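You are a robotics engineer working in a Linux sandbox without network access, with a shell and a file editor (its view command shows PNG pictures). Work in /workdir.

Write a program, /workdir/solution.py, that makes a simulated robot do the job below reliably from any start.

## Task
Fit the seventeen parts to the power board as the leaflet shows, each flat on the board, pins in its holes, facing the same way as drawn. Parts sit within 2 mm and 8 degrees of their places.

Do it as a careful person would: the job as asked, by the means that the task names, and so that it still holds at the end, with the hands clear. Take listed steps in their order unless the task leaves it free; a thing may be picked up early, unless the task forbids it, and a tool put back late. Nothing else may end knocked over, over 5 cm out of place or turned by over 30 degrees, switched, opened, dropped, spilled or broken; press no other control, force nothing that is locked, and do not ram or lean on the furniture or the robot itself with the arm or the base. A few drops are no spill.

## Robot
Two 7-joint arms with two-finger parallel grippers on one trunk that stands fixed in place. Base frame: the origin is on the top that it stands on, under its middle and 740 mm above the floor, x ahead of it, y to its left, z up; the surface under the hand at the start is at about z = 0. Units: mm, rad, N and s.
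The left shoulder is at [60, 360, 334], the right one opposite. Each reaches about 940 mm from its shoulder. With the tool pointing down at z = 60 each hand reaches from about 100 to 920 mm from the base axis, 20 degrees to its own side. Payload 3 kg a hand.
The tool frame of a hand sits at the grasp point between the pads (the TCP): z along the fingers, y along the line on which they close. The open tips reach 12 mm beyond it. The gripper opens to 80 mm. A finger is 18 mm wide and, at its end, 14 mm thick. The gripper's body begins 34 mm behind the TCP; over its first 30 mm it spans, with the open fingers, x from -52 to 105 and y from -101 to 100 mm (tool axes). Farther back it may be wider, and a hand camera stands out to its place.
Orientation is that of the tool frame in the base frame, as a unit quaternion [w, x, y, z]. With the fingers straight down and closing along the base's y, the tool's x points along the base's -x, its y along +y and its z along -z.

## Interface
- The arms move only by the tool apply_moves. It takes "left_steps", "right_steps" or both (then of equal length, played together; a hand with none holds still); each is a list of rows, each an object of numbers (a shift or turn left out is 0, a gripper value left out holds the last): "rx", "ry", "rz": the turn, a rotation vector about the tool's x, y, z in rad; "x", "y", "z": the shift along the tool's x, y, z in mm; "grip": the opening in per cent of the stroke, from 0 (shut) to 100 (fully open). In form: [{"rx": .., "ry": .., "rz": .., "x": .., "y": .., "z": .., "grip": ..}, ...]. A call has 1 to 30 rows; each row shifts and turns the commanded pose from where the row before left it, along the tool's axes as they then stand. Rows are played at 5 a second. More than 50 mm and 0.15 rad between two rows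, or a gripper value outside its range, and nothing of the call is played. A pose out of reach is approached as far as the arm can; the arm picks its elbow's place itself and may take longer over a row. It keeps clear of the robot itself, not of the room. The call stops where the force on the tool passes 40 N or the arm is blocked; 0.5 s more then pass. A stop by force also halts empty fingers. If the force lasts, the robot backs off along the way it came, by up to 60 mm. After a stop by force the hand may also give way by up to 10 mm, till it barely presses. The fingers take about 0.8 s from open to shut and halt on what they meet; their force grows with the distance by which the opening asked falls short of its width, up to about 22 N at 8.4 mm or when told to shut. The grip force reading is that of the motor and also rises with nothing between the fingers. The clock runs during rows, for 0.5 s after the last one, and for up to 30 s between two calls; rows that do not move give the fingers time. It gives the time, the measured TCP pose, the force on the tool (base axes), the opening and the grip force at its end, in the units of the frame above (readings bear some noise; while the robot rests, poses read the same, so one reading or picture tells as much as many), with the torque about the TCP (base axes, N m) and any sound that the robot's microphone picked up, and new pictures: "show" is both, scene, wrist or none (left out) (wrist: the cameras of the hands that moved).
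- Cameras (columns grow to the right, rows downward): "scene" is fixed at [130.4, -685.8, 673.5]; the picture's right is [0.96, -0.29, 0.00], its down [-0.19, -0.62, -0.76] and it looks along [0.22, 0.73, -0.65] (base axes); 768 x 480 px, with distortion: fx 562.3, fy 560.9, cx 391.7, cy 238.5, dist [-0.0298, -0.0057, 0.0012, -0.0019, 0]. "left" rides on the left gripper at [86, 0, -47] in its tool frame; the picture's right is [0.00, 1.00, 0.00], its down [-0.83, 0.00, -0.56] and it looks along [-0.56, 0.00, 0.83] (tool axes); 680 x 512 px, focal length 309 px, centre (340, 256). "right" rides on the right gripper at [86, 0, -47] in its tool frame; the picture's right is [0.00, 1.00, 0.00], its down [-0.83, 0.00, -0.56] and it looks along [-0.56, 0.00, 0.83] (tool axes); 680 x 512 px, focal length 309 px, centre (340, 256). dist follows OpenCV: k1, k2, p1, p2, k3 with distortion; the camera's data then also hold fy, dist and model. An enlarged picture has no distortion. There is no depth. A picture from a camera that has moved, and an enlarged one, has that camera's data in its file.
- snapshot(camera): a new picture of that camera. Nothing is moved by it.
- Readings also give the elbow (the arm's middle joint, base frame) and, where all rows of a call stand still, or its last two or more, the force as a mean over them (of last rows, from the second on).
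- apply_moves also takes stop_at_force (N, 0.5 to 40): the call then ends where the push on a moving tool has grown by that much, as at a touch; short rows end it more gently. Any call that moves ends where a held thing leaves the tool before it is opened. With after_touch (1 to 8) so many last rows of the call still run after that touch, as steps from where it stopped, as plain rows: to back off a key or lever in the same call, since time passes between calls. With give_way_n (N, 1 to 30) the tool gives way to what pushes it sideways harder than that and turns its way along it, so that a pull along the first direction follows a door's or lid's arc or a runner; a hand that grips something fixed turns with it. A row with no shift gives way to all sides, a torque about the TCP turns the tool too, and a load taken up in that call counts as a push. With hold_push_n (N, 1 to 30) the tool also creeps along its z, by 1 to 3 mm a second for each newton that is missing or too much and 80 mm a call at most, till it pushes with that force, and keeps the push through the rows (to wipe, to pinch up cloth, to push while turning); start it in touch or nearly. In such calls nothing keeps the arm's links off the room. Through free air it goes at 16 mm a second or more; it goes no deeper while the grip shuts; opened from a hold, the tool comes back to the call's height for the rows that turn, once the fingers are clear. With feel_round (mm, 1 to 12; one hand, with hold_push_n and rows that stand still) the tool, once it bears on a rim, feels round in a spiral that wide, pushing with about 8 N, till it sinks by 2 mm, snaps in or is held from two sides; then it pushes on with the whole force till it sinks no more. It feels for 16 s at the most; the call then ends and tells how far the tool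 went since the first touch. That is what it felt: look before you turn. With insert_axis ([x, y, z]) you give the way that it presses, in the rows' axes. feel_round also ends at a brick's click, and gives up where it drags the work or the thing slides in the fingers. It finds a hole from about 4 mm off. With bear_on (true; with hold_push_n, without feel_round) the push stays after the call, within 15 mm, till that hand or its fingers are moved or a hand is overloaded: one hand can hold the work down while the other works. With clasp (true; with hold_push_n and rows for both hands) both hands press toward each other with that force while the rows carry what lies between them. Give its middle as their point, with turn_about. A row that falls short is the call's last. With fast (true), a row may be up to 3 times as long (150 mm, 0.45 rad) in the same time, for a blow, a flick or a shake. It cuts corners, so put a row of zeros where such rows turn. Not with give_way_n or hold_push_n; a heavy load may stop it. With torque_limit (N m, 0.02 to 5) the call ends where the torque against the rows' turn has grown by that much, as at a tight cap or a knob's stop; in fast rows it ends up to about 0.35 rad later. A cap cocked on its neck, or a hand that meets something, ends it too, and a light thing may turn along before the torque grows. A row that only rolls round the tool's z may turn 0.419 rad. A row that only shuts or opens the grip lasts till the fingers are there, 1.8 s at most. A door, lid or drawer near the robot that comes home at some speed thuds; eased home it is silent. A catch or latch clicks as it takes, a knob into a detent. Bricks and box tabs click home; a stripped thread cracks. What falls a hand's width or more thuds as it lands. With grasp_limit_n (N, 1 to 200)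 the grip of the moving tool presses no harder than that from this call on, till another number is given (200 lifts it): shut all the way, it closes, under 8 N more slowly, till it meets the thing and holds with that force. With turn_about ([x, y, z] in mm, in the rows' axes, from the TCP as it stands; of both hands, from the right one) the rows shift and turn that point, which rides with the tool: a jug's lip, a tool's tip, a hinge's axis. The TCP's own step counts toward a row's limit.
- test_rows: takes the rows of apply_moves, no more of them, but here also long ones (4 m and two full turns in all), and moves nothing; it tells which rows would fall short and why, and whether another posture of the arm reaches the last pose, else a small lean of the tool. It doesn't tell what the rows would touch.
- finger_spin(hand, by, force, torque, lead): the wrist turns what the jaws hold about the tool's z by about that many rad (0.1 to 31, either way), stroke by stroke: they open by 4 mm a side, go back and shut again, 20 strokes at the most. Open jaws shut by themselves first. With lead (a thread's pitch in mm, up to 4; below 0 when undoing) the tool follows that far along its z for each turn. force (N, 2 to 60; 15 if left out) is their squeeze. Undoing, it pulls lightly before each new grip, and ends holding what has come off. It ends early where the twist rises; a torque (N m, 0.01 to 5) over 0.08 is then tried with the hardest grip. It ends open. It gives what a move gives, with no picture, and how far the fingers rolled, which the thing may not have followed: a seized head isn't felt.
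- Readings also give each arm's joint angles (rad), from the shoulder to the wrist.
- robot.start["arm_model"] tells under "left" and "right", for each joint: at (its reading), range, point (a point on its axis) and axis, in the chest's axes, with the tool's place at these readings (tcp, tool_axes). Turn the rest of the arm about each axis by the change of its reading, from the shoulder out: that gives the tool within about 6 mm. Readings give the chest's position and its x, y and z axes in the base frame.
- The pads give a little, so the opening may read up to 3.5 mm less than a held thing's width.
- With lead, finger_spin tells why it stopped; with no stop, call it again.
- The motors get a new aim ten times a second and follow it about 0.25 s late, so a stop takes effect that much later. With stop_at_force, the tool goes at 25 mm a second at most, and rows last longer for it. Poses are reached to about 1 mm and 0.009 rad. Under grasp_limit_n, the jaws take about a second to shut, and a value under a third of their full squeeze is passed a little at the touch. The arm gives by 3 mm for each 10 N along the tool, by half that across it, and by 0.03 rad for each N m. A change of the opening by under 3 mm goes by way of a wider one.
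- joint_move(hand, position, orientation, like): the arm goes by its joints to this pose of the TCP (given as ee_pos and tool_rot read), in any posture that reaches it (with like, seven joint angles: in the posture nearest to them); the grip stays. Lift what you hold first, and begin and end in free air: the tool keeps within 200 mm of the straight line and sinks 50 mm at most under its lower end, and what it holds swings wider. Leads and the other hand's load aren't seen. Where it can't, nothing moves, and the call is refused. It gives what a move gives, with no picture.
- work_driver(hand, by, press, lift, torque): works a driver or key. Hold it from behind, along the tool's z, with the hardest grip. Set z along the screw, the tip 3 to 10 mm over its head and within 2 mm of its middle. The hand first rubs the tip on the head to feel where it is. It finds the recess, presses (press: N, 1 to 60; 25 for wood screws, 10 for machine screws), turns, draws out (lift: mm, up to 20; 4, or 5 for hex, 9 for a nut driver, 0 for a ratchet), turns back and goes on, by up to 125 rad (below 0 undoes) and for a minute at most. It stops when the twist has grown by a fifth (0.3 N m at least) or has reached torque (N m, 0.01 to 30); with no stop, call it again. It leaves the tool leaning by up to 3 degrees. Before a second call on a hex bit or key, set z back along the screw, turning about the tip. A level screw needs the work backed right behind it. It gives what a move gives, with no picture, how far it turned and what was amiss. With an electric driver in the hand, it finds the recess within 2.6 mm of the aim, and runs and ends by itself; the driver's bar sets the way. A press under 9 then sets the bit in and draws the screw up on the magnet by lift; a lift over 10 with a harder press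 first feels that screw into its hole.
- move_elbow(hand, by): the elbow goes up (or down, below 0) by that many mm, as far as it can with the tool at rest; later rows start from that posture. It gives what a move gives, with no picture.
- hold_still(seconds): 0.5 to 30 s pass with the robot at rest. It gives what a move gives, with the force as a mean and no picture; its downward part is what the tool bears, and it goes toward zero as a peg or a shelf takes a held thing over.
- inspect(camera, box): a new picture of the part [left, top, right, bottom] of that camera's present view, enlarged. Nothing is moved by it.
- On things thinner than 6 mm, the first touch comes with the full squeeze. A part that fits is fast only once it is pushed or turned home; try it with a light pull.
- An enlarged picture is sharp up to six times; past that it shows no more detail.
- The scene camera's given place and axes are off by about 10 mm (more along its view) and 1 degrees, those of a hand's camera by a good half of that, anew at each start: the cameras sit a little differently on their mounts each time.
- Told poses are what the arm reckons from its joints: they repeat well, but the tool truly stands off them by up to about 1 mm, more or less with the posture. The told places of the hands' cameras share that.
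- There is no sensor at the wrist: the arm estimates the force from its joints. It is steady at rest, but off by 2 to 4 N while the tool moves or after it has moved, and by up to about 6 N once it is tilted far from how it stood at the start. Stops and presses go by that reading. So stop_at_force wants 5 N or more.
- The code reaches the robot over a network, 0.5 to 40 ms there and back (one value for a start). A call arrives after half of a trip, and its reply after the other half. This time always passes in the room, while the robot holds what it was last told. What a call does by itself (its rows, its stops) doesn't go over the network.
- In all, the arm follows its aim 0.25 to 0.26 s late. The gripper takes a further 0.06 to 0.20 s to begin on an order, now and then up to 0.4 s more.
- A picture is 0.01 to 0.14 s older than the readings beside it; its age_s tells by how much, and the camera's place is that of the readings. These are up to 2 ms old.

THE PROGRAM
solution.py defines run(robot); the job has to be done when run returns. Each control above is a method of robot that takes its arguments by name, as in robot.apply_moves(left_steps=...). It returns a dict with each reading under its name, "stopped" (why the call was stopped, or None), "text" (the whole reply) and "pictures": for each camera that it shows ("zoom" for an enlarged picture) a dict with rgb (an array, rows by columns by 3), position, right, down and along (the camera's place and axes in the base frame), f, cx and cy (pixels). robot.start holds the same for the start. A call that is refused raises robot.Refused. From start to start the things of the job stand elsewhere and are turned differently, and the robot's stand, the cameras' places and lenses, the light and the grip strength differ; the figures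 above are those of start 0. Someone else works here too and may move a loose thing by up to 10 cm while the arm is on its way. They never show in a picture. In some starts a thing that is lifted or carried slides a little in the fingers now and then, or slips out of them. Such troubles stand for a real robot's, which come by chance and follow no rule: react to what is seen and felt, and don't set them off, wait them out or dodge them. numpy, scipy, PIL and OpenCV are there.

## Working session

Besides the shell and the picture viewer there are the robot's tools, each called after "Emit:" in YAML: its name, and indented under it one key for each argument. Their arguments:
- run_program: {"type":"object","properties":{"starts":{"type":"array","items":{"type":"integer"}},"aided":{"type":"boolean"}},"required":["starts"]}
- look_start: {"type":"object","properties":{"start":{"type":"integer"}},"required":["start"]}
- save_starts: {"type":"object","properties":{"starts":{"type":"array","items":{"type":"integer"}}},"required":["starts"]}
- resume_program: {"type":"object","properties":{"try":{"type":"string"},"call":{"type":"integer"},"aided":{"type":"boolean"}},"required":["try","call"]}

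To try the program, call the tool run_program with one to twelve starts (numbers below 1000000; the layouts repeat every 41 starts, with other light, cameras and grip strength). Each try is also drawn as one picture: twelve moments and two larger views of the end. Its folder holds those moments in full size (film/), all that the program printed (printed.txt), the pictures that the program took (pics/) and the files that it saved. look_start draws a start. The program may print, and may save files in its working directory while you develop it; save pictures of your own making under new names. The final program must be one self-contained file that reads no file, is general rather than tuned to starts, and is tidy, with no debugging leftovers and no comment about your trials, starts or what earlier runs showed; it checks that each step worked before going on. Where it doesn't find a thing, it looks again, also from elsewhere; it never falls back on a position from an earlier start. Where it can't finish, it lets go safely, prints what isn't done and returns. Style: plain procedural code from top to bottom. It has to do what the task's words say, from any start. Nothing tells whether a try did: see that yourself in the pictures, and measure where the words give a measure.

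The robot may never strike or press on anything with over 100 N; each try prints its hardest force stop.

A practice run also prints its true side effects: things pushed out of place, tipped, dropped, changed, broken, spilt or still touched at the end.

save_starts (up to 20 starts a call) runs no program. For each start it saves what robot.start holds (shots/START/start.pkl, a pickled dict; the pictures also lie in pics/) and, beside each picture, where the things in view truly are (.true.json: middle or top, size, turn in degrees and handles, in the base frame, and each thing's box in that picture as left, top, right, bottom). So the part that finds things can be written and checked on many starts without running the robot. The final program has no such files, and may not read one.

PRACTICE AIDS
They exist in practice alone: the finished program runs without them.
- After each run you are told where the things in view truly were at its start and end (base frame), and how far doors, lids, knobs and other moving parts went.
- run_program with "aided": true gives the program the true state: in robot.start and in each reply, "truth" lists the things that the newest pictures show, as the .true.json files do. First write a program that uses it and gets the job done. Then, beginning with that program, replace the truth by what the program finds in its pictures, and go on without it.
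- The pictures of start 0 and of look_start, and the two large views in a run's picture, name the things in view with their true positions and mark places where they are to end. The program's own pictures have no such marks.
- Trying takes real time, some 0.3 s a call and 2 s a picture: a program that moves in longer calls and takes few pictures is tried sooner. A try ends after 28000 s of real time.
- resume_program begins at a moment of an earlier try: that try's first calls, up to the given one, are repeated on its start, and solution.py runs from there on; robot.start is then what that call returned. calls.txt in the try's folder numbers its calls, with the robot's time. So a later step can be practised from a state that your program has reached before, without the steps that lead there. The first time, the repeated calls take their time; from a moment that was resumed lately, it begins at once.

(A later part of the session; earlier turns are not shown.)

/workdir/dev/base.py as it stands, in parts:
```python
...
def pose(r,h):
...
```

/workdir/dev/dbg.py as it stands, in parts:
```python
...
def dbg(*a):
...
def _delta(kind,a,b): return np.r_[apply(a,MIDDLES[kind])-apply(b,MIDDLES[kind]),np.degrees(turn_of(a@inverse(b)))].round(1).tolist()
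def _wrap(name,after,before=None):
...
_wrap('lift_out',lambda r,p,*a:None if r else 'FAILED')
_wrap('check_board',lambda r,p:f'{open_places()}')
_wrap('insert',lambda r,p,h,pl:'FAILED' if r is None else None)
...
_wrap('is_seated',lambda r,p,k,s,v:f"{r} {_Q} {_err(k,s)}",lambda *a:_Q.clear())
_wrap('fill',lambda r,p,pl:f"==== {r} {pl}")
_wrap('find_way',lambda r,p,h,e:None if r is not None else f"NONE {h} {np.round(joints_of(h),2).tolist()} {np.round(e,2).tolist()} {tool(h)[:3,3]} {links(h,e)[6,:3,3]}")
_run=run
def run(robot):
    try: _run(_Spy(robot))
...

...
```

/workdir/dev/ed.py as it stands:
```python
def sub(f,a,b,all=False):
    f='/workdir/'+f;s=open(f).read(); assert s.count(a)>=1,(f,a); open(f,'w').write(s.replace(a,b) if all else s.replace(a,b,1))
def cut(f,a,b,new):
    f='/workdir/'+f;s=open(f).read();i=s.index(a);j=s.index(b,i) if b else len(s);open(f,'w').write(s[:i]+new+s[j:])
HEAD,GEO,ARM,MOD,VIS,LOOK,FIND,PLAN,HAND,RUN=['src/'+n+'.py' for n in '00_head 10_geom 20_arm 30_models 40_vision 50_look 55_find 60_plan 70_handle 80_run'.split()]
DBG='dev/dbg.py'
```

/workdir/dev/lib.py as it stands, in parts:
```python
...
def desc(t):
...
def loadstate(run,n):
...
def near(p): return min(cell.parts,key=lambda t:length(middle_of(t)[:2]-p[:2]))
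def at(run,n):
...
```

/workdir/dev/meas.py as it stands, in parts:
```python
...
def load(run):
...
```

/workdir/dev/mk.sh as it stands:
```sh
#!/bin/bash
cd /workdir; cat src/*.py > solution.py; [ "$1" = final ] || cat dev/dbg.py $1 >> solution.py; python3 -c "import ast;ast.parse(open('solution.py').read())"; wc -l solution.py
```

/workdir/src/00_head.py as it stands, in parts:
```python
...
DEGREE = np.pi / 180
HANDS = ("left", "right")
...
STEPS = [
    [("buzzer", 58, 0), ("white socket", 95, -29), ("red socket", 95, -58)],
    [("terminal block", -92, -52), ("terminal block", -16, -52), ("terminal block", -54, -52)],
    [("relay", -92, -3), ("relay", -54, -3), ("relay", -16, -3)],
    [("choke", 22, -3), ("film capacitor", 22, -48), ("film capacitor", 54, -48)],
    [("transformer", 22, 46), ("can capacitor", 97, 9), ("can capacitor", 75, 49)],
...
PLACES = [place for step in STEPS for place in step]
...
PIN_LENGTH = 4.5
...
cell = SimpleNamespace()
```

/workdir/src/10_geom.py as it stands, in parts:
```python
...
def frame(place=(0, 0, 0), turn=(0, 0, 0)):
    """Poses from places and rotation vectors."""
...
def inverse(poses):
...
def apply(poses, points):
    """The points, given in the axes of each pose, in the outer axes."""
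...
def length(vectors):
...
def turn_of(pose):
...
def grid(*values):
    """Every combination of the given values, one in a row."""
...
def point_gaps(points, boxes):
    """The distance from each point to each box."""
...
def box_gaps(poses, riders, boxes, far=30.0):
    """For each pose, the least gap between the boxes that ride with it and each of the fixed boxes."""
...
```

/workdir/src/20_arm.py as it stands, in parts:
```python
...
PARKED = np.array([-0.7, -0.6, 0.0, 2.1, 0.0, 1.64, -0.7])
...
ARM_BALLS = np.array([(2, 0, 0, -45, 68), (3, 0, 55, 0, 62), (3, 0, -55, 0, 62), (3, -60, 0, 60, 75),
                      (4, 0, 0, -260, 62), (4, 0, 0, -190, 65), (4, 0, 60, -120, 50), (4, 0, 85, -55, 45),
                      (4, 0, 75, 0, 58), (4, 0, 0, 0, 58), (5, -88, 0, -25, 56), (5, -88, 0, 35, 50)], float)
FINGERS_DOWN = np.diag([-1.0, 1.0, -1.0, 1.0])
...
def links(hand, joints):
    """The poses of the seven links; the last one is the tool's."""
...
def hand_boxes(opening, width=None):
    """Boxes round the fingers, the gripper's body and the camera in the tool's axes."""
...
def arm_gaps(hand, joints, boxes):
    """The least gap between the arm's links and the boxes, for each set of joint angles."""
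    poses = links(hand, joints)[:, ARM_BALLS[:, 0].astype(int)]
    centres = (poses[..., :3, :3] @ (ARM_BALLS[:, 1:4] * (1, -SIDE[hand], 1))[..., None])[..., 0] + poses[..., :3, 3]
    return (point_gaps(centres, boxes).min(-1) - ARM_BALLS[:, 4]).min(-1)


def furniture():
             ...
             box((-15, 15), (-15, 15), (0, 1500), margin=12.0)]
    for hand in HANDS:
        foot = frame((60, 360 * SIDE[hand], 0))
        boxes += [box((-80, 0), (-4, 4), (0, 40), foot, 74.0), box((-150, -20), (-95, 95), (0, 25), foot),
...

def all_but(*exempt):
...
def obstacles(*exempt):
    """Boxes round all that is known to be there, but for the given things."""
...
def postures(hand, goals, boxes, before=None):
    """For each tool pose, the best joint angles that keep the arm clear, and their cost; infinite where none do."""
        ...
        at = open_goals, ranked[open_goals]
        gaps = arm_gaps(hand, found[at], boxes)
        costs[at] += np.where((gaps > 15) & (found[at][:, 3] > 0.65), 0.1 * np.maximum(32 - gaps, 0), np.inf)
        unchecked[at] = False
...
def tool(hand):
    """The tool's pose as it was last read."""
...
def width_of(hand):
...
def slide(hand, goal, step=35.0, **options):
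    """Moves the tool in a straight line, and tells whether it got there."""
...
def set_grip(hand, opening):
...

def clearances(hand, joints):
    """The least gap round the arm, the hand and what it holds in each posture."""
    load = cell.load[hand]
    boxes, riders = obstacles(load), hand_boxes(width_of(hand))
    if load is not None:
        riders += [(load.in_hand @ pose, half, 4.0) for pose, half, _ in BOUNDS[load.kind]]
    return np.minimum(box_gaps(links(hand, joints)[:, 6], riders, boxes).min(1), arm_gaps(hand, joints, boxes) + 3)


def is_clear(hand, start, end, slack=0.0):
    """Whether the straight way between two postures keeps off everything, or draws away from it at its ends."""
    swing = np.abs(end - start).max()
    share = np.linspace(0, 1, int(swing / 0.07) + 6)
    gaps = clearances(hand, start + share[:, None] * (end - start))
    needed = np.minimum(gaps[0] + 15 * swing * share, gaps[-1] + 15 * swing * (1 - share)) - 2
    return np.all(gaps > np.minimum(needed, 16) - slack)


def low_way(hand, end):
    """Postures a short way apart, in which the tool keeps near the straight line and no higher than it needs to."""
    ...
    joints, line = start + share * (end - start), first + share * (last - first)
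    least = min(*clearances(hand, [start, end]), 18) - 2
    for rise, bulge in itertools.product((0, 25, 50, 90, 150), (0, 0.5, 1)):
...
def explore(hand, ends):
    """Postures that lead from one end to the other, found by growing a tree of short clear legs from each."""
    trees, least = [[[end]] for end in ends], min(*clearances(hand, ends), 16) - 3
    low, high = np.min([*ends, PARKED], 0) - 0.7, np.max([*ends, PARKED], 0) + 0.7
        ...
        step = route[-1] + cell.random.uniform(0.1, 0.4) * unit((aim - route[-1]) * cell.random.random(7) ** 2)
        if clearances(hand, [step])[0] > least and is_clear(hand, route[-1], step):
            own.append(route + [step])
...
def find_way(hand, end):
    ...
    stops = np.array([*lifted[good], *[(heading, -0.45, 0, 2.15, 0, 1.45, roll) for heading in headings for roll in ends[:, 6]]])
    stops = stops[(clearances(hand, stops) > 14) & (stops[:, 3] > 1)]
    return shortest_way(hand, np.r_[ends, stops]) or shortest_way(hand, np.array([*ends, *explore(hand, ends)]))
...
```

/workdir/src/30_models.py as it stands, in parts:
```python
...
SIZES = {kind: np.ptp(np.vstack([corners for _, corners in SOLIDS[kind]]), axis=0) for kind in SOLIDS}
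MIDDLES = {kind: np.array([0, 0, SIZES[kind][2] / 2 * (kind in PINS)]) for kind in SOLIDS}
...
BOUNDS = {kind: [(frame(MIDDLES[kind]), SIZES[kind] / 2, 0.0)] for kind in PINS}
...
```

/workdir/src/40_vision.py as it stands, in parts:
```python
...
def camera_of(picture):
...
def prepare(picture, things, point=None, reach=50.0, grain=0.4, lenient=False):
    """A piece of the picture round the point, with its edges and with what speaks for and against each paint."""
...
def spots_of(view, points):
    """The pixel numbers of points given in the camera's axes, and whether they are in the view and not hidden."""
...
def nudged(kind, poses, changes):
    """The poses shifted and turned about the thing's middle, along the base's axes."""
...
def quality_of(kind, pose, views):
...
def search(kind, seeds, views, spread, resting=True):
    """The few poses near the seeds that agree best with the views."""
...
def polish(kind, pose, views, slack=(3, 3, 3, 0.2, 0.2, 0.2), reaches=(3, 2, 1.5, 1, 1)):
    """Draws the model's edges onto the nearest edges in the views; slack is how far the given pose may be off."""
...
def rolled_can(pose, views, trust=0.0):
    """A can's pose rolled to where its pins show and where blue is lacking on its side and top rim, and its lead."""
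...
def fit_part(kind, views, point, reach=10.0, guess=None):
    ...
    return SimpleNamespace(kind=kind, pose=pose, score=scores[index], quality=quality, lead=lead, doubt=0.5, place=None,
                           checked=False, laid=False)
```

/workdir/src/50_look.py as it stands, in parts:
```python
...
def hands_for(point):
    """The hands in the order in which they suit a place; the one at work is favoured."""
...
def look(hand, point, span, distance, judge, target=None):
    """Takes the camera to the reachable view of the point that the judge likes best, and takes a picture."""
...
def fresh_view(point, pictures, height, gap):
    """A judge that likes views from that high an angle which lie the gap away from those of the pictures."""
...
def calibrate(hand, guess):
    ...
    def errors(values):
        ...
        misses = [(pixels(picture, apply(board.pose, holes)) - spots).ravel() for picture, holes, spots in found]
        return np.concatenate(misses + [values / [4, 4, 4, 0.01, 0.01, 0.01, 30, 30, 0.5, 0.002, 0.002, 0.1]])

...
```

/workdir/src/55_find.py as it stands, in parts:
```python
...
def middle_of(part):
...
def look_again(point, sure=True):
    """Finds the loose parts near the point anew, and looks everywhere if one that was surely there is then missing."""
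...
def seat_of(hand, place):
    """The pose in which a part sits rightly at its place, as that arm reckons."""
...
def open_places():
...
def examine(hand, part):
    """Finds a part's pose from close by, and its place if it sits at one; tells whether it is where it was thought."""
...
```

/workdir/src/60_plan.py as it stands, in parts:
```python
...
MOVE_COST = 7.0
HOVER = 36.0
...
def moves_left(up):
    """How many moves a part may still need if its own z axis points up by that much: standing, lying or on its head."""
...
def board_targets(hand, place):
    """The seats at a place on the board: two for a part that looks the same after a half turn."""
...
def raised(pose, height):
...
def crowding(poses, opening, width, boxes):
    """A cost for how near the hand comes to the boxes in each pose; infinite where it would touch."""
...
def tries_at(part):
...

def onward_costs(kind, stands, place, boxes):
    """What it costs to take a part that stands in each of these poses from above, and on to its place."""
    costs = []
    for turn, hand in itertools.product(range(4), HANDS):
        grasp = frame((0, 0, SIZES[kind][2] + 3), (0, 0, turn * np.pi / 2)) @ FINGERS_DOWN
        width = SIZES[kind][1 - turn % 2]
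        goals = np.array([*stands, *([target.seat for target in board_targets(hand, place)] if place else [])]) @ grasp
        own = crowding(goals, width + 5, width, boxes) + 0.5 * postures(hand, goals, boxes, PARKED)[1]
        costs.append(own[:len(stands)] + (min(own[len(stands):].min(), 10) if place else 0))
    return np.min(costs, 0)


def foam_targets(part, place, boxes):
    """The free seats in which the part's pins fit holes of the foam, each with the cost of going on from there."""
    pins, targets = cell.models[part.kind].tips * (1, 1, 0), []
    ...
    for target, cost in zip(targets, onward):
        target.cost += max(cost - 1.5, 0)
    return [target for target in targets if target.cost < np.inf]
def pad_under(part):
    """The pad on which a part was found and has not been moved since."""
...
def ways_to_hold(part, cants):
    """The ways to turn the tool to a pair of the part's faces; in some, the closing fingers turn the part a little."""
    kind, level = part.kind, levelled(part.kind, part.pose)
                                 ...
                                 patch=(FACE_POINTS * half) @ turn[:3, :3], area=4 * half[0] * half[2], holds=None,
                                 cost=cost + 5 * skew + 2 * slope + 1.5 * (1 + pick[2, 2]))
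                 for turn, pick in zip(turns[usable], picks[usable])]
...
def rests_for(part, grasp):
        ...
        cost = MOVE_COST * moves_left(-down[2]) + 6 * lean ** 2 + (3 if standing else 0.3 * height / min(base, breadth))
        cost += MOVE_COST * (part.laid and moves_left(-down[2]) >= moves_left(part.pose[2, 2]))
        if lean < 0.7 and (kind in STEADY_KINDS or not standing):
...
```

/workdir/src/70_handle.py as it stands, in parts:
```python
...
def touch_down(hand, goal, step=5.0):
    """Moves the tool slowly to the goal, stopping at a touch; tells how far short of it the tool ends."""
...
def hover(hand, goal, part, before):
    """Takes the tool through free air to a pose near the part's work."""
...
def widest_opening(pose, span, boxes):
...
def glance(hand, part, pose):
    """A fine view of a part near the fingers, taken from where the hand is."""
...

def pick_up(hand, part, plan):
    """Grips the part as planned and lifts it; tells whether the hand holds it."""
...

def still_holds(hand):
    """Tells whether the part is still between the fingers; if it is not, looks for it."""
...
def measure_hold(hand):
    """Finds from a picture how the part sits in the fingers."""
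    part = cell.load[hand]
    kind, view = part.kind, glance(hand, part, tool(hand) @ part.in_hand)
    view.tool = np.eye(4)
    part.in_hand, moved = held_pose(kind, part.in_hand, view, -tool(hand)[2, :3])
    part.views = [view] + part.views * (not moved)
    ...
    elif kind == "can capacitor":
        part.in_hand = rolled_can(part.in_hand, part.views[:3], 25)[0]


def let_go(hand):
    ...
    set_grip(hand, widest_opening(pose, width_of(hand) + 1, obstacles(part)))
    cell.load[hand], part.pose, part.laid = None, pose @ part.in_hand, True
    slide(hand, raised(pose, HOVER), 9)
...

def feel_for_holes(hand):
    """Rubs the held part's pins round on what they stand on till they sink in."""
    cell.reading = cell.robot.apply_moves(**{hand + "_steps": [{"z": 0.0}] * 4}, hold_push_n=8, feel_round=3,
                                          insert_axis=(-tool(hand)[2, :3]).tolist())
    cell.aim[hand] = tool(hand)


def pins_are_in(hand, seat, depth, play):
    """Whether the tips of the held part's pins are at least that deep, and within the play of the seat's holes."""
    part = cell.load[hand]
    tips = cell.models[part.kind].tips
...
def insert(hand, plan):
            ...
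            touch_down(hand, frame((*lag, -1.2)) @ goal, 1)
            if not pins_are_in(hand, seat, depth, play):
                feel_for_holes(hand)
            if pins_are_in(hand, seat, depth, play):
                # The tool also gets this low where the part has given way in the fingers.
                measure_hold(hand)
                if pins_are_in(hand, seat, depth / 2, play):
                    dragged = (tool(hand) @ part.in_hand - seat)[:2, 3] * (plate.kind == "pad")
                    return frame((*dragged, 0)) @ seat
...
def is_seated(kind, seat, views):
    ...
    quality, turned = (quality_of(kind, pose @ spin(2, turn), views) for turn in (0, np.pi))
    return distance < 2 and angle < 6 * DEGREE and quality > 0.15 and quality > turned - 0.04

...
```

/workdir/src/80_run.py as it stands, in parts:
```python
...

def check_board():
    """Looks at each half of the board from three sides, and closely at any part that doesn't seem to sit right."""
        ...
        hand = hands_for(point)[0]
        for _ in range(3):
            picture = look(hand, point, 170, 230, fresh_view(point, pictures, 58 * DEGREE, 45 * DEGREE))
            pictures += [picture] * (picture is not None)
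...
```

```bash
cd /workdir; cat > /tmp/a.py <<'E'
exec(open('/workdir/dev/lib.py').read())
p=at('022_start0',104);ld=p.e['load']
loadstate('022_start0',362)
part=near((234,239));part.in_hand=ld[1];cell.load['left']=part;cell.reading['left_grip_width']=22.3
a=np.array([0.48,0.38,0.63,2.76,2.16,-0.48,0.27]);b=np.array([1.65,0.06,-0.56,2.21,-0.28,0.77,1.25])
print(is_clear('left',a,b));s=np.linspace(0,1,40)[:,None]
print(clearances('left',a+s*(b-a))[:14])
print([desc(t) for t in cell.parts if t.place])
print(p.tool[:3,3])
E
python3 /tmp/a.py; grep -n -A28 "^def find_way" /tmp/src_bak3/20_arm.py | head -60; grep -n -A10 "^def is_clear" /tmp/src_bak3/20_arm.py
```

```text
True
[-8.72 10.47  3.56 -0.12 -6.26 -5.68  1.14  2.83  5.34  8.61 12.57 17.16 17.39 20.77]
['terminal [263.  161.6  30.4] yaw -89.8 tilt 0.1 s 166 q 0.73 lead 33', 'red sock [256.9 -24.8  27.9] yaw -89.8 tilt 0.1 s 92 q 0.66 lead 30', 'white so [286.3 -25.4  28.9] yaw 90.2 tilt 0.1 s 97 q 0.75 lead 3', 'buzzer   [314.9  12.8  27.3] yaw -89.8 tilt 0.1 s 112 q 0.76 lead 33']
[229.6 227.2  58.5]
266:def find_way(hand, end):
267-    """Postures to pass, so that the hand and what it holds get to the end without touching anything."""
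268-    ends = np.array([joints_of(hand), end])
269-    poses = links(hand, ends)[:, 6]
270-    outward = unit((poses[:, :3, 3] - (60, 360 * SIDE[hand], 0)) * (1, 1, 0))
271-    lifts = [frame(outward * out + (0, 0, up)) @ poses for out, up in ((0, 70), (0, 200), (60, 50), (160, 200))]
272-    lifted, good = solve_near(hand, np.concatenate(lifts), np.tile(ends, (len(lifts), 1)))
273-    headings = [*np.clip(ends[:, 0] + 0.6 * ends[:, 2], -1.2, 0.9), 0.0]
274-    stops = np.array([*lifted[good], *[(heading, -0.45, 0, 2.15, 0, 1.45, roll) for heading in headings for roll in ends[:, 6]]])
275-    for scatter in ([0], [0, 0.15, 0.3, 0.5]):
276-        tried = np.concatenate([stops + cell.random.normal(size=stops.shape) * spread for spread in scatter])
277-        way = shortest_way(hand, np.r_[ends, tried[(clearances(hand, tried) > 14) & (joint_room(tried).min(1) > 0.05)]])
278-        if way:
279-            return way
280-    return None
281-
282-
283-def swing_to(hand, end):
284-    """Goes straight to a posture by the joints, in stages where the tool would stray far from a straight line."""
285-    share = np.linspace(0, 1, 9)[:, None]
286-    joints = joints_of(hand) + share * (end - joints_of(hand))
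287-    poses = links(hand, joints)[:, 6]
288-    path = poses[:, :3, 3]
289-    strays = length(path - path[0] - share * (path[-1] - path[0])).max() > 160
290-    if not strays and path[:, 2].min() > min(path[0, 2], path[-1, 2]) - 35:
291-        x, y, z, w = Rotation.from_matrix(poses[-1, :3, :3]).as_quat().tolist()
292-        try:
293-            cell.reading = cell.robot.joint_move(hand=hand, position=path[-1].tolist(), orientation=[w, x, y, z],
294-                                                 like=end.tolist())
220:def is_clear(hand, start, end):
221-    """Whether the straight way between two postures keeps off everything, or draws away from it at its ends."""
222-    swing = np.abs(end - start).max()
223-    share = np.linspace(0, 1, int(swing / 0.07) + 6)
224-    gaps = clearances(hand, start + share[:, None] * (end - start))
225-    needed = np.minimum(gaps[0] + 15 * swing * share, gaps[-1] + 15 * swing * (1 - share)) - 2
226-    return np.all(gaps > np.minimum(needed, 16))
227-
228-
229-def low_way(hand, end):
230-    """Postures a short way apart, in which the tool keeps near the straight line and no higher than it needs to."""
```

```bash
cd /workdir; cat > /tmp/a.py <<'E'
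import re,glob,collections,numpy as np
D=collections.defaultdict(list)
for f in glob.glob('/workdir/runs/02[0-2]_*/dbg.txt'):
    k=None;prev=''
    for l in open(f):
        m=re.search(r'-- move \d+ (.{1,6})\[',l)
        if m:k=m[1]
        m=re.search(r'is_seated (\w+) \[([-\d.]+), ([-\d.]+)\] ERR\[([-\d.]+), ([-\d.]+), ([-\d.]+)\]t(-?\d+)y(-?\d+)',l)
        if m and 'is_seated' not in prev and 'fill' not in prev and 'examine' not in prev:
            good=abs(int(m[7]))<5 and abs(float(m[6]))<2.5 and np.hypot(float(m[4]),float(m[5]))<3.5
            D[k,good].append(float(m[2]))
        prev=l
for k in sorted(D): v=sorted(D[k]);print(k,len(v),v[:7] if k[1] else v[::-1][:5],np.median(v))
E
python3 /tmp/a.py
```

```text
('buzzer', np.True_) 6 [0.63, 0.65, 0.66, 0.69, 0.72, 0.76] 0.675
('can ca', False) 1 [-0.13] -0.13
('can ca', np.True_) 15 [0.45, 0.47, 0.53, 0.54, 0.57, 0.57, 0.61] 0.61
('choke', False) 1 [0.41] 0.41
('choke', np.True_) 5 [0.08, 0.34, 0.36, 0.43, 0.46] 0.36
('film c', np.False_) 3 [0.74, 0.28, -0.21] 0.28
('film c', np.True_) 13 [0.31, 0.53, 0.54, 0.54, 0.55, 0.63, 0.63] 0.63
('heat s', False) 1 [0.09] 0.09
('heat s', np.True_) 13 [0.21, 0.38, 0.39, 0.4, 0.4, 0.42, 0.42] 0.42
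('red so', np.True_) 3 [0.57, 0.64, 0.69] 0.64
('relay', False) 4 [0.51, 0.51, 0.33, 0.31] 0.42000000000000004
('relay', np.True_) 17 [0.04, 0.14, 0.25, 0.31, 0.33, 0.35, 0.38] 0.49
('termin', False) 3 [0.71, 0.7, 0.67] 0.7
('termin', np.True_) 23 [0.61, 0.62, 0.64, 0.65, 0.66, 0.66, 0.67] 0.71
('transf', np.True_) 6 [0.31, 0.47, 0.51, 0.6, 0.63, 0.72] 0.5549999999999999
('white ', np.True_) 6 [0.45, 0.66, 0.67, 0.68, 0.73, 0.76] 0.675
```

```bash
cd /workdir; rm -rf /tmp/src_bak5; cp -r src /tmp/src_bak5; cat > /tmp/e.py <<'E'
exec(open('/workdir/dev/ed.py').read())
# per-obstacle clearances
sub(ARM,'''    """The least gap between the arm's links and the boxes, for each set of joint angles."""''','''    """For each set of joint angles, the least gap between the arm's links and each of the boxes."""''')
sub(ARM,"    return (point_gaps(centres, boxes).min(-1) - ARM_BALLS[:, 4]).min(-1)","    return (point_gaps(centres, boxes) - ARM_BALLS[:, 4:]).min(1)")
sub(ARM,"        gaps = arm_gaps(hand, found[at], boxes)\n","        gaps = arm_gaps(hand, found[at], boxes).min(1)\n")
cut(ARM,"def clearances(","def low_way(",'''def clearances(hand, joints):
    """For each posture, the gaps to each obstacle: first from the hand and what it holds, then from the arm."""
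    load = cell.load[hand]
    boxes, riders = obstacles(load), hand_boxes(width_of(hand))
    if load is not None:
        riders += [(load.in_hand @ pose, half, 4.0) for pose, half, _ in BOUNDS[load.kind]]
    return np.c_[box_gaps(links(hand, joints)[:, 6], riders, boxes), arm_gaps(hand, joints, boxes) + 3]


def is_clear(hand, start, end, slack=0.0):
    """Whether the straight way between two postures keeps off everything, or draws away from it at its ends."""
    swing = np.abs(end - start).max()
    share = np.linspace(0, 1, int(swing / 0.06) + 6)[:, None]
    gaps = clearances(hand, start + share * (end - start))
    ramps = np.minimum(gaps[0] + 15 * swing * share, gaps[-1] + 15 * swing * (1 - share)) - 2
    return np.all(gaps > np.minimum(ramps, np.clip(ramps.min(1, keepdims=True), 8, 16)) - slack)


''')
sub(ARM,"least = min(*clearances(hand, [start, end]), 18) - 2","least = min(clearances(hand, [start, end]).min(), 18) - 2")
sub(ARM,"min(*clearances(hand, ends), 16) - 3","min(clearances(hand, ends).min(), 16) - 3")
sub(ARM,"clearances(hand, [step])[0] > least","clearances(hand, [step]).min() > least")
sub(ARM,"(clearances(hand, stops) > 14)","(clearances(hand, stops).min(1) > 14)")
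# board height
sub(LOOK,"30, 30, 0.5, 0.002, 0.002, 0.1]","30, 30, 0.12, 0.002, 0.002, 0.1]")
# onward costs
cut(PLAN,"def onward_costs(","def foam_targets(",'''def onward_costs(kind, stands, place, boxes):
    """What it costs to take a part that stands in each of these poses from above, in a grasp that suits its place."""
    taking, placing = [], []
    for turn, hand in itertools.product(range(4), HANDS):
        grasp = frame((0, 0, SIZES[kind][2] + 3), (0, 0, turn * np.pi / 2)) @ FINGERS_DOWN
        width = SIZES[kind][1 - turn % 2]
        goals = np.array([*stands, *([target.seat for target in board_targets(hand, place)] if place else [])]) @ grasp
        costs = crowding(goals, width + 5, width, boxes) + 0.5 * postures(hand, goals, boxes, PARKED)[1]
        taking.append(costs[:len(stands)])
        placing.append([costs[len(stands):].min(initial=10)])
    return np.min(np.add(taking, placing), 0) - np.min(placing)


''')
sub(PLAN,"target.cost += max(cost - 1.5, 0)","target.cost += max(cost - 0.8, 0)")
sub(PLAN,"cost += MOVE_COST * (part.laid and moves_left(-down[2]) >= moves_left(part.pose[2, 2]))","cost += MOVE_COST * part.laid * (moves_left(-down[2]) >= moves_left(part.pose[2, 2]))")
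sub(PLAN,"cost=cost + 5 * skew + 2 * slope","cost=cost + (25 if half[1] > 10 else 7) * skew + 2 * slope")
sub(PLAN,'''    """The ways to turn the tool to a pair of the part's faces; in some, the closing fingers turn the part a little."""''','''    """The ways to turn the tool to a pair of the part's faces; some are skewed, since the fingers square a narrow part."""''')
sub(VIS,"checked=False, laid=False)","checked=False, laid=0)")
sub(HAND,"None, pose @ part.in_hand, True","None, pose @ part.in_hand, part.laid + 1")
cut(HAND,"def pick_up(","def still_holds(",'''def held_view(hand):
    """A fine view of the held part, in the tool's axes."""
    view = glance(hand, cell.load[hand], tool(hand) @ cell.load[hand].in_hand)
    view.tool = np.eye(4)
    return view


def find_skew(hand, turn):
    """Finds how much is left of the turn by which the held part lay askew between the fingers."""
    part, views = cell.load[hand], [held_view(hand)]
    shifts = grid(range(-4, 5, 2), [0], range(-4, 5, 2), np.linspace(0, 1, 6))
    seeds = nudged(part.kind, part.in_hand, np.c_[shifts[:, :3], shifts[:, 3:] * turn])
    part.in_hand = search(part.kind, seeds, views, np.array([1, 0.3, 1, 0.02, 0.02, 0.02]), False)[0]


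def pick_up(hand, part, plan):
    """Grips the part as planned and lifts it; tells whether the hand holds it."""
    way, pick, pad = plan.way, plan.way.held @ plan.grasp, pad_under(part)
    opening = widest_opening(pick, way.span, obstacles(part))
    set_grip(hand, opening)
    if not hover(hand, raised(pick, HOVER), part, way.joints):
        return False
    view = glance(hand, part, part.pose)
    seen = polish(part.kind, part.pose, [view], (0.3, 0.3, 0.1, 0.003, 0.003, 0.01), (4, 3, 2, 1.5, 1))
    shift = apply(seen, MIDDLES[part.kind]) - middle_of(part)
    shown = spots_of(view, apply(inverse(camera_of(view)) @ seen, cell.models[part.kind].body).T[None])[1].mean()
    if quality_of(part.kind, seen, [view]) < (0.2 - 0.05 * tries_at(part)) * shown or length(shift) > 3.5:
        return False
    pick, holes = frame(shift) @ pick, holes_seen(hand, pad)
    slide(hand, raised(pick, 22), 8)
    if touch_down(hand, pick) < 3 or touch_down(hand, pick) < min(3 + 2 * tries_at(part), 7):
        if cell.reading["stopped"]:
            slide(hand, raised(tool(hand), 1.2))
        part.in_hand, planned = inverse(tool(hand)) @ pick @ inverse(plan.grasp), inverse(plan.grasp)
        set_grip(hand, 0)
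        # A finger that is meant to bear on the pins' tips may pass between them.
        excess, skew = width_of(hand) + 0.8 - way.width, turn_of(part.pose @ inverse(way.held)) @ pick[:3, :3]
        part.in_hand[1, 3] = planned[1, 3] + planned[1, 2] * min(excess, 0) / 2
        if -3 - PIN_LENGTH * abs(planned[1, 2]) < excess < max(way.span - way.width + 1, 3):
            cell.load[hand], part.views = part, []
            if lift_out(hand, pad, holes):
                if excess > 0.6 and length(skew) > 0.1:
                    find_skew(hand, skew)
                return still_holds(hand)
            cell.load[hand] = None
        set_grip(hand, max(opening, width_of(hand) + 5))
    slide(hand, raised(pick, 45), 12)
    look_again(middle_of(part))
    return False


''')
sub(HAND,'''    kind, view = part.kind, glance(hand, part, tool(hand) @ part.in_hand)
    view.tool = np.eye(4)
''','''    kind, view = part.kind, held_view(hand)
''')
sub(HAND,'''    """Finds from a picture how the part sits in the fingers."""''','''    """Finds from a picture how the part sits in the fingers; tells whether it has slid or turned there."""''')
sub(HAND,'''        part.in_hand = rolled_can(part.in_hand, part.views[:3], 25)[0]
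''','''        part.in_hand = rolled_can(part.in_hand, part.views[:3], 25)[0]
    return moved
''')
cut(HAND,"def feel_for_holes(","def pins_are_in(",'''def feel_for_holes(hand):
    """Rubs the held part's pins round on what they stand on; tells whether they were felt to sink by their length."""
    before = tool(hand)
    cell.reading = cell.robot.apply_moves(**{hand + "_steps": [{"z": 0.0}] * 4}, hold_push_n=8, feel_round=3,
                                          insert_axis=(-before[2, :3]).tolist())
    cell.aim[hand] = tool(hand)
    return "sank" in str(cell.reading["stopped"]) and abs((before - tool(hand))[2, 3] - PIN_LENGTH) < 1.5


''')
sub(HAND,'''            if not pins_are_in(hand, seat, depth, play):
                feel_for_holes(hand)
            if pins_are_in(hand, seat, depth, play):
                # The tool also gets this low where the part has given way in the fingers.
                measure_hold(hand)
                if pins_are_in(hand, seat, depth / 2, play):
''','''            felt = not pins_are_in(hand, seat, depth, play) and feel_for_holes(hand)
            if felt or pins_are_in(hand, seat, depth, play):
                # The tool also gets this low where the part has given way in the fingers.
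                if not measure_hold(hand) and felt and plate.kind == "board":
                    part.in_hand = inverse(tool(hand)) @ goal_for(seat) @ part.in_hand
                if pins_are_in(hand, seat, depth / 2, play):
''')
sub(HAND,"and quality > 0.15 and quality > turned - 0.04","and quality > max(turned - 0.04, 0.15 if kind == \"heat sink\" else 0.3)")
cut(RUN,"def check_board(","def run(",'''def check_board(side):
    """Looks at that half of the board from three sides, and closely at any part that doesn't seem to sit right."""
    point, pictures = apply(cell.fixtures[0].pose, (58 * side, 0, 12)), []
    hand = hands_for(point)[0]
    for _ in range(3):
        picture = look(hand, point, 170, 230, fresh_view(point, pictures, 58 * DEGREE, 45 * DEGREE))
        pictures += [picture] * (picture is not None)
    for part in [part for part in cell.parts if part.place and part.place[1] * side > 0]:
        views = [prepare(picture, all_but(part), middle_of(part), 40, lenient=True) for picture in pictures]
        if not views or not is_seated(part.kind, seat_of(hand, part.place), views):
            part.checked = False
            examine(hand, part)


def complete(places, sides):
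    """Fills those of the places that are open, until a look at these sides of the board shows them all filled."""
    for _ in range(3):
        for place in places:
            fill(place)
        for side in sides:
            check_board(side)
        if not set(places) & set(open_places()):
            break


''')
cut(RUN,"        for _ in range(3):\n            for place in open_places():","    for hand in HANDS:\n        park",'''        for step in STEPS[:-1]:
            complete(PLACES[:PLACES.index(step[-1]) + 1], [np.sign(step[0][1])])
        complete(PLACES, [-1, 1])
''')
sub(DBG,"_wrap('check_board',lambda r,p:f'{open_places()}')","_wrap('check_board',lambda r,p,s:f'{17-len(open_places())}')")
sub(DBG,"""_wrap('fill',lambda r,p,pl:f"==== {r} {pl}")""","""_wrap('fill',lambda r,p,pl:f"==== {r} {pl}" if p else None,lambda pl:pl in open_places())
_wrap('find_skew',lambda r,p,h,t:f"{np.degrees(t).round()} {_delta(cell.load[h].kind,cell.load[h].in_hand,p)}",lambda h,t:cell.load[h].in_hand.copy())""")
E
python3 /tmp/e.py; echo "_LIMIT[0]=2400" > /tmp/x.py; dev/mk.sh /tmp/x.py; grep -n "clearances\|arm_gaps" dev/*.py | cut -c1-120; python3 dev/t6.py worst 2>&1 | tail -25
```

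```text
2206 solution.py
0 terminal [203. 419.   6.] t91 ['r None', 'l lay2 c31.0 w23/26 t-11,0>-11'] 1.5s
0 terminal [360. 227.   7.] t94 ['r lay2 c24.7 w23/28 t-0,-8>0', 'l lay2 c25.2 w23/28 t-0,8>0'] 5.0s
0 relay    [220. 308.  10.] t99 ['r lay2 c27.8 w29/33 t34,0>34', 'l lay2 c29.8 w29/33 t-11,-0>-11'] 1.4s
1 terminal [161. 467.   7.] t89 ['r None', 'l lay2 c26.1 w22/22 t-19,-1>-19'] 0.9s
1 relay    [186. 227.   8.] t91 ['r lay2 c22.0 w29/29 t-27,-0>-26', 'l lay2 c22.4 w29/29 t27,0>26'] 1.5s
1 can capa [ 147. -251.   11.] t90 ['l lay2 c26.3 w37/37 t45,-0>-34', 'r lay2 c21.0 w37/37 t45,-0>-34'] 1.3s
2 terminal [222. 141.   6.] t91 ['r lay2 c25.2 w22/27 t-11,0>-11', 'l lay2 c26.3 w22/27 t22,-0>22'] 1.7s
2 terminal [240. 288.   9.] t108 ['r lay2 c30.4 w23/27 t-11,0>-11', 'l lay2 c32.5 w23/27 t11,-0>11'] 1.5s
2 heat sin [194. 238.   7.] t90 ['r lay2 c23.6 w42/42 t26,0>26', 'l lay2 c22.4 w42/42 t30,0>30'] 1.0s
3 red sock [ 190. -318.    5.] t91 ['l lay2 c28.5 w14/18 t-22,0>-22', 'r lay2 c28.7 w14/18 t-22,0>-22'] 0.9s
3 heat sin [243. 363.   7.] t90 ['r BOARD c26.6 w35/49 t34,-0>-44 l12'] 0.3s
4 choke    [ 216. -445.   17.] t1 ['l BOARD c25.5 w23/25 t45,-0>42 l-3'] 0.2s
4 can capa [ 104. -173.   12.] t94 ['l lay2 c24.0 w22/22 t-6,20>-11', 'r lay2 c26.9 w37/37 t-7,4>-7'] 2.4s
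6 red sock [ 187. -333.    5.] t90 ['l lay2 c27.6 w14/17 t-22,0>-22', 'r BOARD c23.8 w14/17 t-22,0>53 l-15'] 0.8s
6 terminal [207. 324.   6.] t90 ['r lay2 c24.9 w22/22 t35,-0>34', 'l lay2 c21.6 w22/22 t39,-0>38'] 0.6s
9 film cap [ 216. -308.    6.] t93 ['l lay2 c24.6 w25/25 t31,-3>34', 'r lay2 c21.6 w25/25 t35,-3>38'] 1.1s
11 transfor [ 194. -336.   17.] t90 ['l lay2 c25.4 w25/25 t-18,-0>-19', 'r lay2 c25.0 w25/25 t-18,-0>-19'] 0.7s
11 can capa [ 165. -422.   11.] t89 ['l None', 'r lay2 c35.2 w22/29 t-22,-6>-23'] 2.7s
11 heat sin [ 209. -234.    7.] t91 ['l lay2 c23.2 w42/42 t-17,-1>-15', 'r lay2 c25.7 w42/42 t-6,-1>-4'] 1.1s
204 122 0.5805107857666764
```

Emit:
run_program:
  starts: [12,13,14,15,16,17]
  aided: true

```text
start 12: the program ran to its end; ended at 1224 s after 1021 calls; force stops 1, the hardest at 40 N; side effects: none; picture: runs/026_start12/film.png
truly, at the start (base frame, mm): heat sink middle [230.0, 323.0, 7.0], turned 140.0 degrees; heat sink middle [295.0, 89.0, 18.0], turned 13.0 degrees; transformer middle [176.0, -7.0, 18.0], turned -97.0 degrees; striped relay middle [165.0, 157.0, 11.0], turned 114.0 degrees; striped relay middle [415.0, 48.0, 11.0], turned 26.0 degrees; striped relay middle [209.0, 150.0, 11.0], turned 5.0 degrees; terminal block middle [360.0, 303.0, 7.0], turned 107.0 degrees; terminal block middle [411.0, 303.0, 7.0], turned 0.0 degrees; terminal block middle [224.0, 222.0, 9.0], turned -101.0 degrees; can capacitor middle [213.0, -44.0, 11.0], turned 91.0 degrees; can capacitor middle [331.0, -501.0, 11.0], turned -2.0 degrees; ring choke middle [428.0, -327.0, 15.0], turned 30.0 degrees; film capacitor middle [172.0, -204.0, 6.0], turned 46.0 degrees; film capacitor middle [403.0, -192.0, 13.0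], turned 14.0 degrees; round buzzer middle [220.0, -150.0, 8.0], turned -68.0 degrees; wide white socket middle [455.0, -421.0, 9.0], turned -149.0 degrees
truly, at the end (base frame, mm): heat sink middle [363.0, -46.0, 41.0], turned -89.0 degrees; heat sink middle [363.0, 8.0, 41.0], turned -89.0 degrees; transformer middle [361.0, -102.0, 37.0], turned -90.0 degrees; striped relay middle [312.0, -64.0, 30.0], turned -90.0 degrees; striped relay middle [312.0, 12.0, 30.0], turned -90.0 degrees; striped relay middle [312.0, -26.0, 30.0], turned -90.0 degrees; terminal block middle [263.0, -64.0, 30.0], turned -90.0 degrees; terminal block middle [263.0, -26.0, 30.0], turned -90.0 degrees; terminal block middle [263.0, 12.0, 30.0], turned -90.0 degrees; can capacitor middle [364.0, -155.0, 38.0], turned -90.0 degrees; can capacitor middle [324.0, -177.0, 38.0], turned -89.0 degrees; ring choke middle [312.0, -102.0, 35.0], turned 90.0 degrees; film capacitor middle [267.0, -134.0, 32.0], turned -89.0 degrees; film capacitor middle [267.0, -102.0, 32.0], turned 90.0 degrees; round buzzer middle [315.0, -138.0, 28.0], turned -90.0 degrees; wide white socket middle [286.0, -175.0, 28.0], turned 90.0 degrees
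All seventeen parts are fitted.
1224 111 234

start 13: the program ran to its end; ended at 1348 s after 1128 calls; force stops 0; side effects: none; picture: runs/026_start13/film.png
truly, at the start (base frame, mm): heat sink middle [263.0, 253.0, 7.0], turned 107.0 degrees; heat sink middle [329.0, 239.0, 7.0], turned 37.0 degrees; transformer middle [202.0, 57.0, 20.0], turned 125.0 degrees; striped relay middle [179.0, 175.0, 11.0], turned -156.0 degrees; striped relay middle [414.0, 71.0, 11.0], turned -31.0 degrees; striped relay middle [215.0, -119.0, 8.0], turned -25.0 degrees; terminal block middle [411.0, -17.0, 7.0], turned 41.0 degrees; terminal block middle [432.0, 140.0, 7.0], turned -33.0 degrees; terminal block middle [179.0, 143.0, 7.0], turned 27.0 degrees; can capacitor middle [428.0, -278.0, 11.0], turned 23.0 degrees; can capacitor middle [155.0, -427.0, 11.0], turned -120.0 degrees; ring choke middle [202.0, -404.0, 15.0], turned -103.0 degrees; film capacitor middle [162.0, -227.0, 6.0], turned -69.0 degrees; film capacitor middle [306.0, -437.0, 27.0], turned 29.0 degrees; round buzzer middle [283.0, -513.0, 8.0], turned 34.0 degrees; wide white socket middle [226.0, -247.0, 9.0], turned -123.0 degrees
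truly, at the end (base frame, mm): heat sink middle [363.0, -96.0, 41.0], turned -90.0 degrees; heat sink middle [363.0, -42.0, 41.0], turned -89.0 degrees; transformer middle [361.0, -152.0, 37.0], turned -90.0 degrees; striped relay middle [312.0, -38.0, 30.0], turned -90.0 degrees; striped relay middle [312.0, -76.0, 30.0], turned -90.0 degrees; striped relay middle [312.0, -114.0, 30.0], turned -90.0 degrees; terminal block middle [263.0, -38.0, 30.0], turned -91.0 degrees; terminal block middle [263.0, -114.0, 30.0], turned -90.0 degrees; terminal block middle [263.0, -76.0, 30.0], turned -90.0 degrees; can capacitor middle [324.0, -227.0, 38.0], turned -92.0 degrees; can capacitor middle [364.0, -205.0, 38.0], turned -91.0 degrees; ring choke middle [312.0, -152.0, 35.0], turned -90.0 degrees; film capacitor middle [267.0, -184.0, 32.0], turned -91.0 degrees; film capacitor middle [267.0, -152.0, 32.0], turned 90.0 degrees; round buzzer middle [315.0, -188.0, 28.0], turned 87.0 degrees; wide white socket middle [286.0, -225.0, 28.0], turned -89.0 degrees
All seventeen parts are fitted.
1348 134 266

start 14: the program ran to its end; ended at 1478 s after 1244 calls; force stops 1, the hardest at 40 N; side effects: none; picture: runs/026_start14/film.png
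truly, at the start (base frame, mm): heat sink middle [182.0, 105.0, 7.0], turned -80.0 degrees; heat sink middle [403.0, 23.0, 17.0], turned -89.0 degrees; transformer middle [388.0, 393.0, 18.0], turned 125.0 degrees; striped relay middle [411.0, 340.0, 11.0], turned 155.0 degrees; striped relay middle [216.0, 203.0, 11.0], turned -131.0 degrees; striped relay middle [185.0, 26.0, 11.0], turned 64.0 degrees; terminal block middle [234.0, 388.0, 7.0], turned 31.0 degrees; terminal block middle [294.0, 396.0, 7.0], turned -133.0 degrees; terminal block middle [152.0, 225.0, 7.0], turned 77.0 degrees; can capacitor middle [227.0, -370.0, 11.0], turned 145.0 degrees; can capacitor middle [429.0, -273.0, 11.0], turned 85.0 degrees; ring choke middle [282.0, -344.0, 15.0], turned 176.0 degrees; film capacitor middle [340.0, -139.0, 13.0], turned -174.0 degrees; film capacitor middle [198.0, -106.0, 6.0], turned 66.0 degrees; round buzzer middle [234.0, -138.0, 8.0], turned -118.0 degrees; wide white socket middle [210.0, -46.0, 9.0], turned -173.0 degrees
truly, at the end (base frame, mm): heat sink middle [363.0, 108.0, 41.0], turned -89.0 degrees; heat sink middle [363.0, 54.0, 41.0], turned -90.0 degrees; transformer middle [361.0, -2.0, 37.0], turned -90.0 degrees; striped relay middle [312.0, 36.0, 30.0], turned -89.0 degrees; striped relay middle [312.0, 112.0, 30.0], turned -90.0 degrees; striped relay middle [312.0, 74.0, 30.0], turned -90.0 degrees; terminal block middle [263.0, 112.0, 30.0], turned -90.0 degrees; terminal block middle [263.0, 36.0, 30.0], turned -90.0 degrees; terminal block middle [263.0, 74.0, 30.0], turned -90.0 degrees; can capacitor middle [364.0, -55.0, 38.0], turned -91.0 degrees; can capacitor middle [324.0, -77.0, 38.0], turned -89.0 degrees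; ring choke middle [312.0, -2.0, 35.0], turned -90.0 degrees; film capacitor middle [267.0, -34.0, 32.0], turned -90.0 degrees; film capacitor middle [267.0, -2.0, 32.0], turned -90.0 degrees; round buzzer middle [315.0, -38.0, 28.0], turned -87.0 degrees; wide white socket middle [286.0, -75.0, 28.0], turned 90.0 degrees
All seventeen parts are fitted.
1478 131 284

start 15: the program ran to its end; ended at 52 s after 48 calls; force stops 0; side effects: none; picture: runs/026_start15/film.png
truly, at the start (base frame, mm): heat sink middle [466.0, -8.0, 7.0], turned 15.0 degrees; transformer middle [397.0, 98.0, 18.0], turned -101.0 degrees; striped relay middle [467.0, -56.0, 8.0], turned 98.0 degrees; striped relay middle [411.0, -243.0, 11.0], turned 14.0 degrees; terminal block middle [421.0, -78.0, 7.0], turned -157.0 degrees; terminal block middle [406.0, -353.0, 7.0], turned -93.0 degrees; can capacitor middle [320.0, -646.0, 11.0], turned 170.0 degrees; can capacitor middle [156.0, -462.0, 32.0], turned 42.0 degrees; ring choke middle [451.0, -627.0, 15.0], turned 70.0 degrees; film capacitor middle [360.0, -435.0, 12.0], turned 50.0 degrees; film capacitor middle [353.0, -659.0, 6.0], turned 19.0 degrees; round buzzer middle [231.0, -491.0, 22.0], turned 131.0 degrees; wide white socket middle [429.0, -268.0, 5.0], turned 11.0 degrees; small red socket middle [415.0, -511.0, 5.0], turned 163.0 degrees; leaflet middle [581.0, -321.0, 133.0], turned -96.0 degrees; pink kitting pad middle [199.0, -529.0, 9.0], turned -65.0 degrees
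truly, at the end (base frame, mm): heat sink middle [466.0, -8.0, 7.0], turned 15.0 degrees; heat sink middle [183.0, -193.0, 7.0], turned -101.0 degrees; transformer middle [397.0, 98.0, 18.0], turned -101.0 degrees; striped relay middle [467.0, -56.0, 8.0], turned 98.0 degrees; striped relay middle [411.0, -243.0, 11.0], turned 14.0 degrees; terminal block middle [421.0, -78.0, 7.0], turned -157.0 degrees; terminal block middle [406.0, -353.0, 7.0], turned -93.0 degrees; can capacitor middle [320.0, -646.0, 11.0], turned 170.0 degrees; can capacitor middle [156.0, -462.0, 32.0], turned 42.0 degrees; ring choke middle [451.0, -627.0, 15.0], turned 70.0 degrees; film capacitor middle [360.0, -435.0, 12.0], turned 50.0 degrees; film capacitor middle [353.0, -659.0, 6.0], turned 19.0 degrees; round buzzer middle [231.0, -491.0, 22.0], turned 131.0 degrees; wide white socket middle [429.0, -268.0, 5.0], turned 11.0 degrees; small red socket middle [415.0, -511.0, 5.0], turned 163.0 degrees
Not fitted: buzzer at (58, 0), white socket at (95, -29), red socket at (95, -58), terminal block at (-92, -52), terminal block at (-16, -52), terminal block at (-54, -52), relay at (-92, -3), relay at (-54, -3), relay at (-16, -3), choke at (22, -3), film capacitor at (22, -48), film capacitor at (54, -48), transformer at (22, 46), can capacitor at (97, 9), can capacitor at (75, 49), heat sink at (-88, 48), heat sink at (-34, 48)
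52 4 13

start 16: the program ran to its end; ended at 1933 s after 1513 calls; force stops 0; side effects: none; picture: runs/026_start16/film.png
truly, at the start (base frame, mm): heat sink middle [195.0, 215.0, 17.0], turned 127.0 degrees; heat sink middle [185.0, 41.0, 7.0], turned 64.0 degrees; transformer middle [436.0, 231.0, 18.0], turned -141.0 degrees; striped relay middle [216.0, 16.0, 8.0], turned -106.0 degrees; striped relay middle [195.0, -48.0, 11.0], turned 54.0 degrees; striped relay middle [386.0, 287.0, 11.0], turned 131.0 degrees; terminal block middle [287.0, 108.0, 24.0], turned 93.0 degrees; terminal block middle [406.0, 64.0, 7.0], turned -72.0 degrees; terminal block middle [257.0, 287.0, 7.0], turned -115.0 degrees; can capacitor middle [420.0, 26.0, 11.0], turned -90.0 degrees; can capacitor middle [204.0, -117.0, 11.0], turned 123.0 degrees; ring choke middle [334.0, -246.0, 15.0], turned -89.0 degrees; film capacitor middle [206.0, -214.0, 6.0], turned -89.0 degrees; film capacitor middle [205.0, -333.0, 6.0], turned -30.0 degrees; round buzzer middle [397.0, -446.0, 8.0], turned -47.0 degrees; wide white socket middle [407.0, -213.0, 5.0], turned -101.0 degrees
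truly, at the end (base frame, mm): heat sink middle [363.0, 8.0, 41.0], turned -90.0 degrees; heat sink middle [363.0, -46.0, 41.0], turned -90.0 degrees; transformer middle [361.0, -102.0, 37.0], turned -90.0 degrees; striped relay middle [312.0, -64.0, 30.0], turned -90.0 degrees; striped relay middle [312.0, -26.0, 30.0], turned -90.0 degrees; striped relay middle [312.0, 12.0, 30.0], turned -90.0 degrees; terminal block middle [263.0, 12.0, 30.0], turned -90.0 degrees; terminal block middle [263.0, -64.0, 30.0], turned -91.0 degrees; terminal block middle [263.0, -26.0, 30.0], turned -90.0 degrees; can capacitor middle [364.0, -155.0, 38.0], turned -89.0 degrees; can capacitor middle [324.0, -177.0, 38.0], turned -89.0 degrees; ring choke middle [312.0, -102.0, 35.0], turned -90.0 degrees; film capacitor middle [267.0, -102.0, 32.0], turned 90.0 degrees; film capacitor middle [267.0, -134.0, 32.0], turned -89.0 degrees; round buzzer middle [315.0, -138.0, 28.0], turned -93.0 degrees; wide white socket middle [286.0, -175.0, 28.0], turned -90.0 degrees
All seventeen parts are fitted.
1933 180 342

start 17: the program ran to its end; ended at 1333 s after 1151 calls; force stops 0; side effects: none; picture: runs/026_start17/film.png
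truly, at the start (base frame, mm): heat sink middle [229.0, 70.0, 17.0], turned 90.0 degrees; heat sink middle [234.0, 30.0, 13.0], turned 178.0 degrees; transformer middle [381.0, 252.0, 18.0], turned -41.0 degrees; striped relay middle [198.0, 196.0, 11.0], turned -121.0 degrees; striped relay middle [314.0, 55.0, 24.0], turned -125.0 degrees; striped relay middle [424.0, -46.0, 15.0], turned -84.0 degrees; terminal block middle [166.0, -30.0, 7.0], turned -174.0 degrees; terminal block middle [278.0, 265.0, 7.0], turned 122.0 degrees; terminal block middle [424.0, 119.0, 7.0], turned -149.0 degrees; can capacitor middle [161.0, -178.0, 11.0], turned 26.0 degrees; can capacitor middle [476.0, -450.0, 11.0], turned 22.0 degrees; ring choke middle [416.0, -515.0, 15.0], turned 104.0 degrees; film capacitor middle [220.0, -331.0, 6.0], turned -120.0 degrees; film capacitor middle [227.0, -281.0, 13.0], turned -101.0 degrees; round buzzer middle [418.0, -242.0, 8.0], turned 34.0 degrees; wide white socket middle [183.0, -222.0, 9.0], turned -47.0 degrees
truly, at the end (base frame, mm): heat sink middle [363.0, -42.0, 41.0], turned -90.0 degrees; heat sink middle [363.0, -96.0, 41.0], turned -90.0 degrees; transformer middle [361.0, -152.0, 37.0], turned -90.0 degrees; striped relay middle [312.0, -76.0, 30.0], turned -90.0 degrees; striped relay middle [312.0, -38.0, 30.0], turned -90.0 degrees; striped relay middle [312.0, -114.0, 30.0], turned -90.0 degrees; terminal block middle [263.0, -114.0, 30.0], turned -90.0 degrees; terminal block middle [263.0, -38.0, 30.0], turned -89.0 degrees; terminal block middle [263.0, -76.0, 30.0], turned -90.0 degrees; can capacitor middle [364.0, -205.0, 38.0], turned -88.0 degrees; can capacitor middle [324.0, -227.0, 38.0], turned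 -90.0 degrees; ring choke middle [312.0, -152.0, 35.0], turned 90.0 degrees; film capacitor middle [267.0, -184.0, 32.0], turned -90.0 degrees; film capacitor middle [267.0, -152.0, 32.0], turned -90.0 degrees; round buzzer middle [315.0, -188.0, 28.0], turned -89.0 degrees; wide white socket middle [286.0, -225.0, 28.0], turned 90.0 degrees
All seventeen parts are fitted.
1333 149 257
```

```bash
cd /workdir; python3 dev/sm.py 026
```

```text
12: Vps=buz197 pdps=whi282 pdpRRs=red373 sssps=ter420 ps=ter460 pdpfsps=ter587 sssps=rel628 ps=rel663 ps=rel698 s*6ps=cho743 ps=fil774 pdps=fil865 s*6ps=tra906 pdwwXps=can1017 ps=can1072 s*9ps=hea1128 ps=hea1180 s*4Zs*12
13: VNps=buz204 Xps=whi279 XEps=red354 ssspdpsps=ter474 ps=ter521 pdpsps=ter622 sssps=rel668 ps=rel699 pdpZ=rel790 s*6ps=cho834 hhXpfs=fil940 pRRs=fil984 s*6ps=tra1040 pdps=can1129 pdps=can1206 s*9ps=hea1264 ps=hea1308 sssZs*13
14: Vps=buz192 pdps=whi267 pdps=red340 ssspdpfZps=ter477 pdps=ter555 pdpsps=ter664 sssps=rel708 ps=rel746 ps=rel787 s*6pRs=cho846 Xpdps=fil962 Xpdpfs=fil1089 s*6ps=tra1143 psps=can1225 pdps=can1324 s*9pdps=hea1416 ps=hea1452 s*17
15: 
16: VEpf*6IfZpdpfs=buz450 pdps=whi519 XXNpspdps=red727 sssps=ter784 pdps=ter858 pdpsps=ter972 sssps=rel1018 ps=rel1057 XXpdps=rel1204 s*6pZ=cho1247 pdps=fil1331 pdpfs=fil1430 s*6ps=tra1478 p!Dpdps=can1608 pdps=can1694 s*9pdps=hea1796 pdpsps=hea1908 s*17
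17: Vps=buz208 pdps=whi300 pdps=red366 sssps=ter428 pdps=ter511 pdpsps=ter618 ssspZ=rel680 ps=rel719 pdpRs=rel806 s*6ps=cho852 pdps=fil927 pdps=fil1011 s*6ps=tra1056 ps=can1100 pdpfs=can1185 s*9ps=hea1245 psps=hea1311 s*17
```

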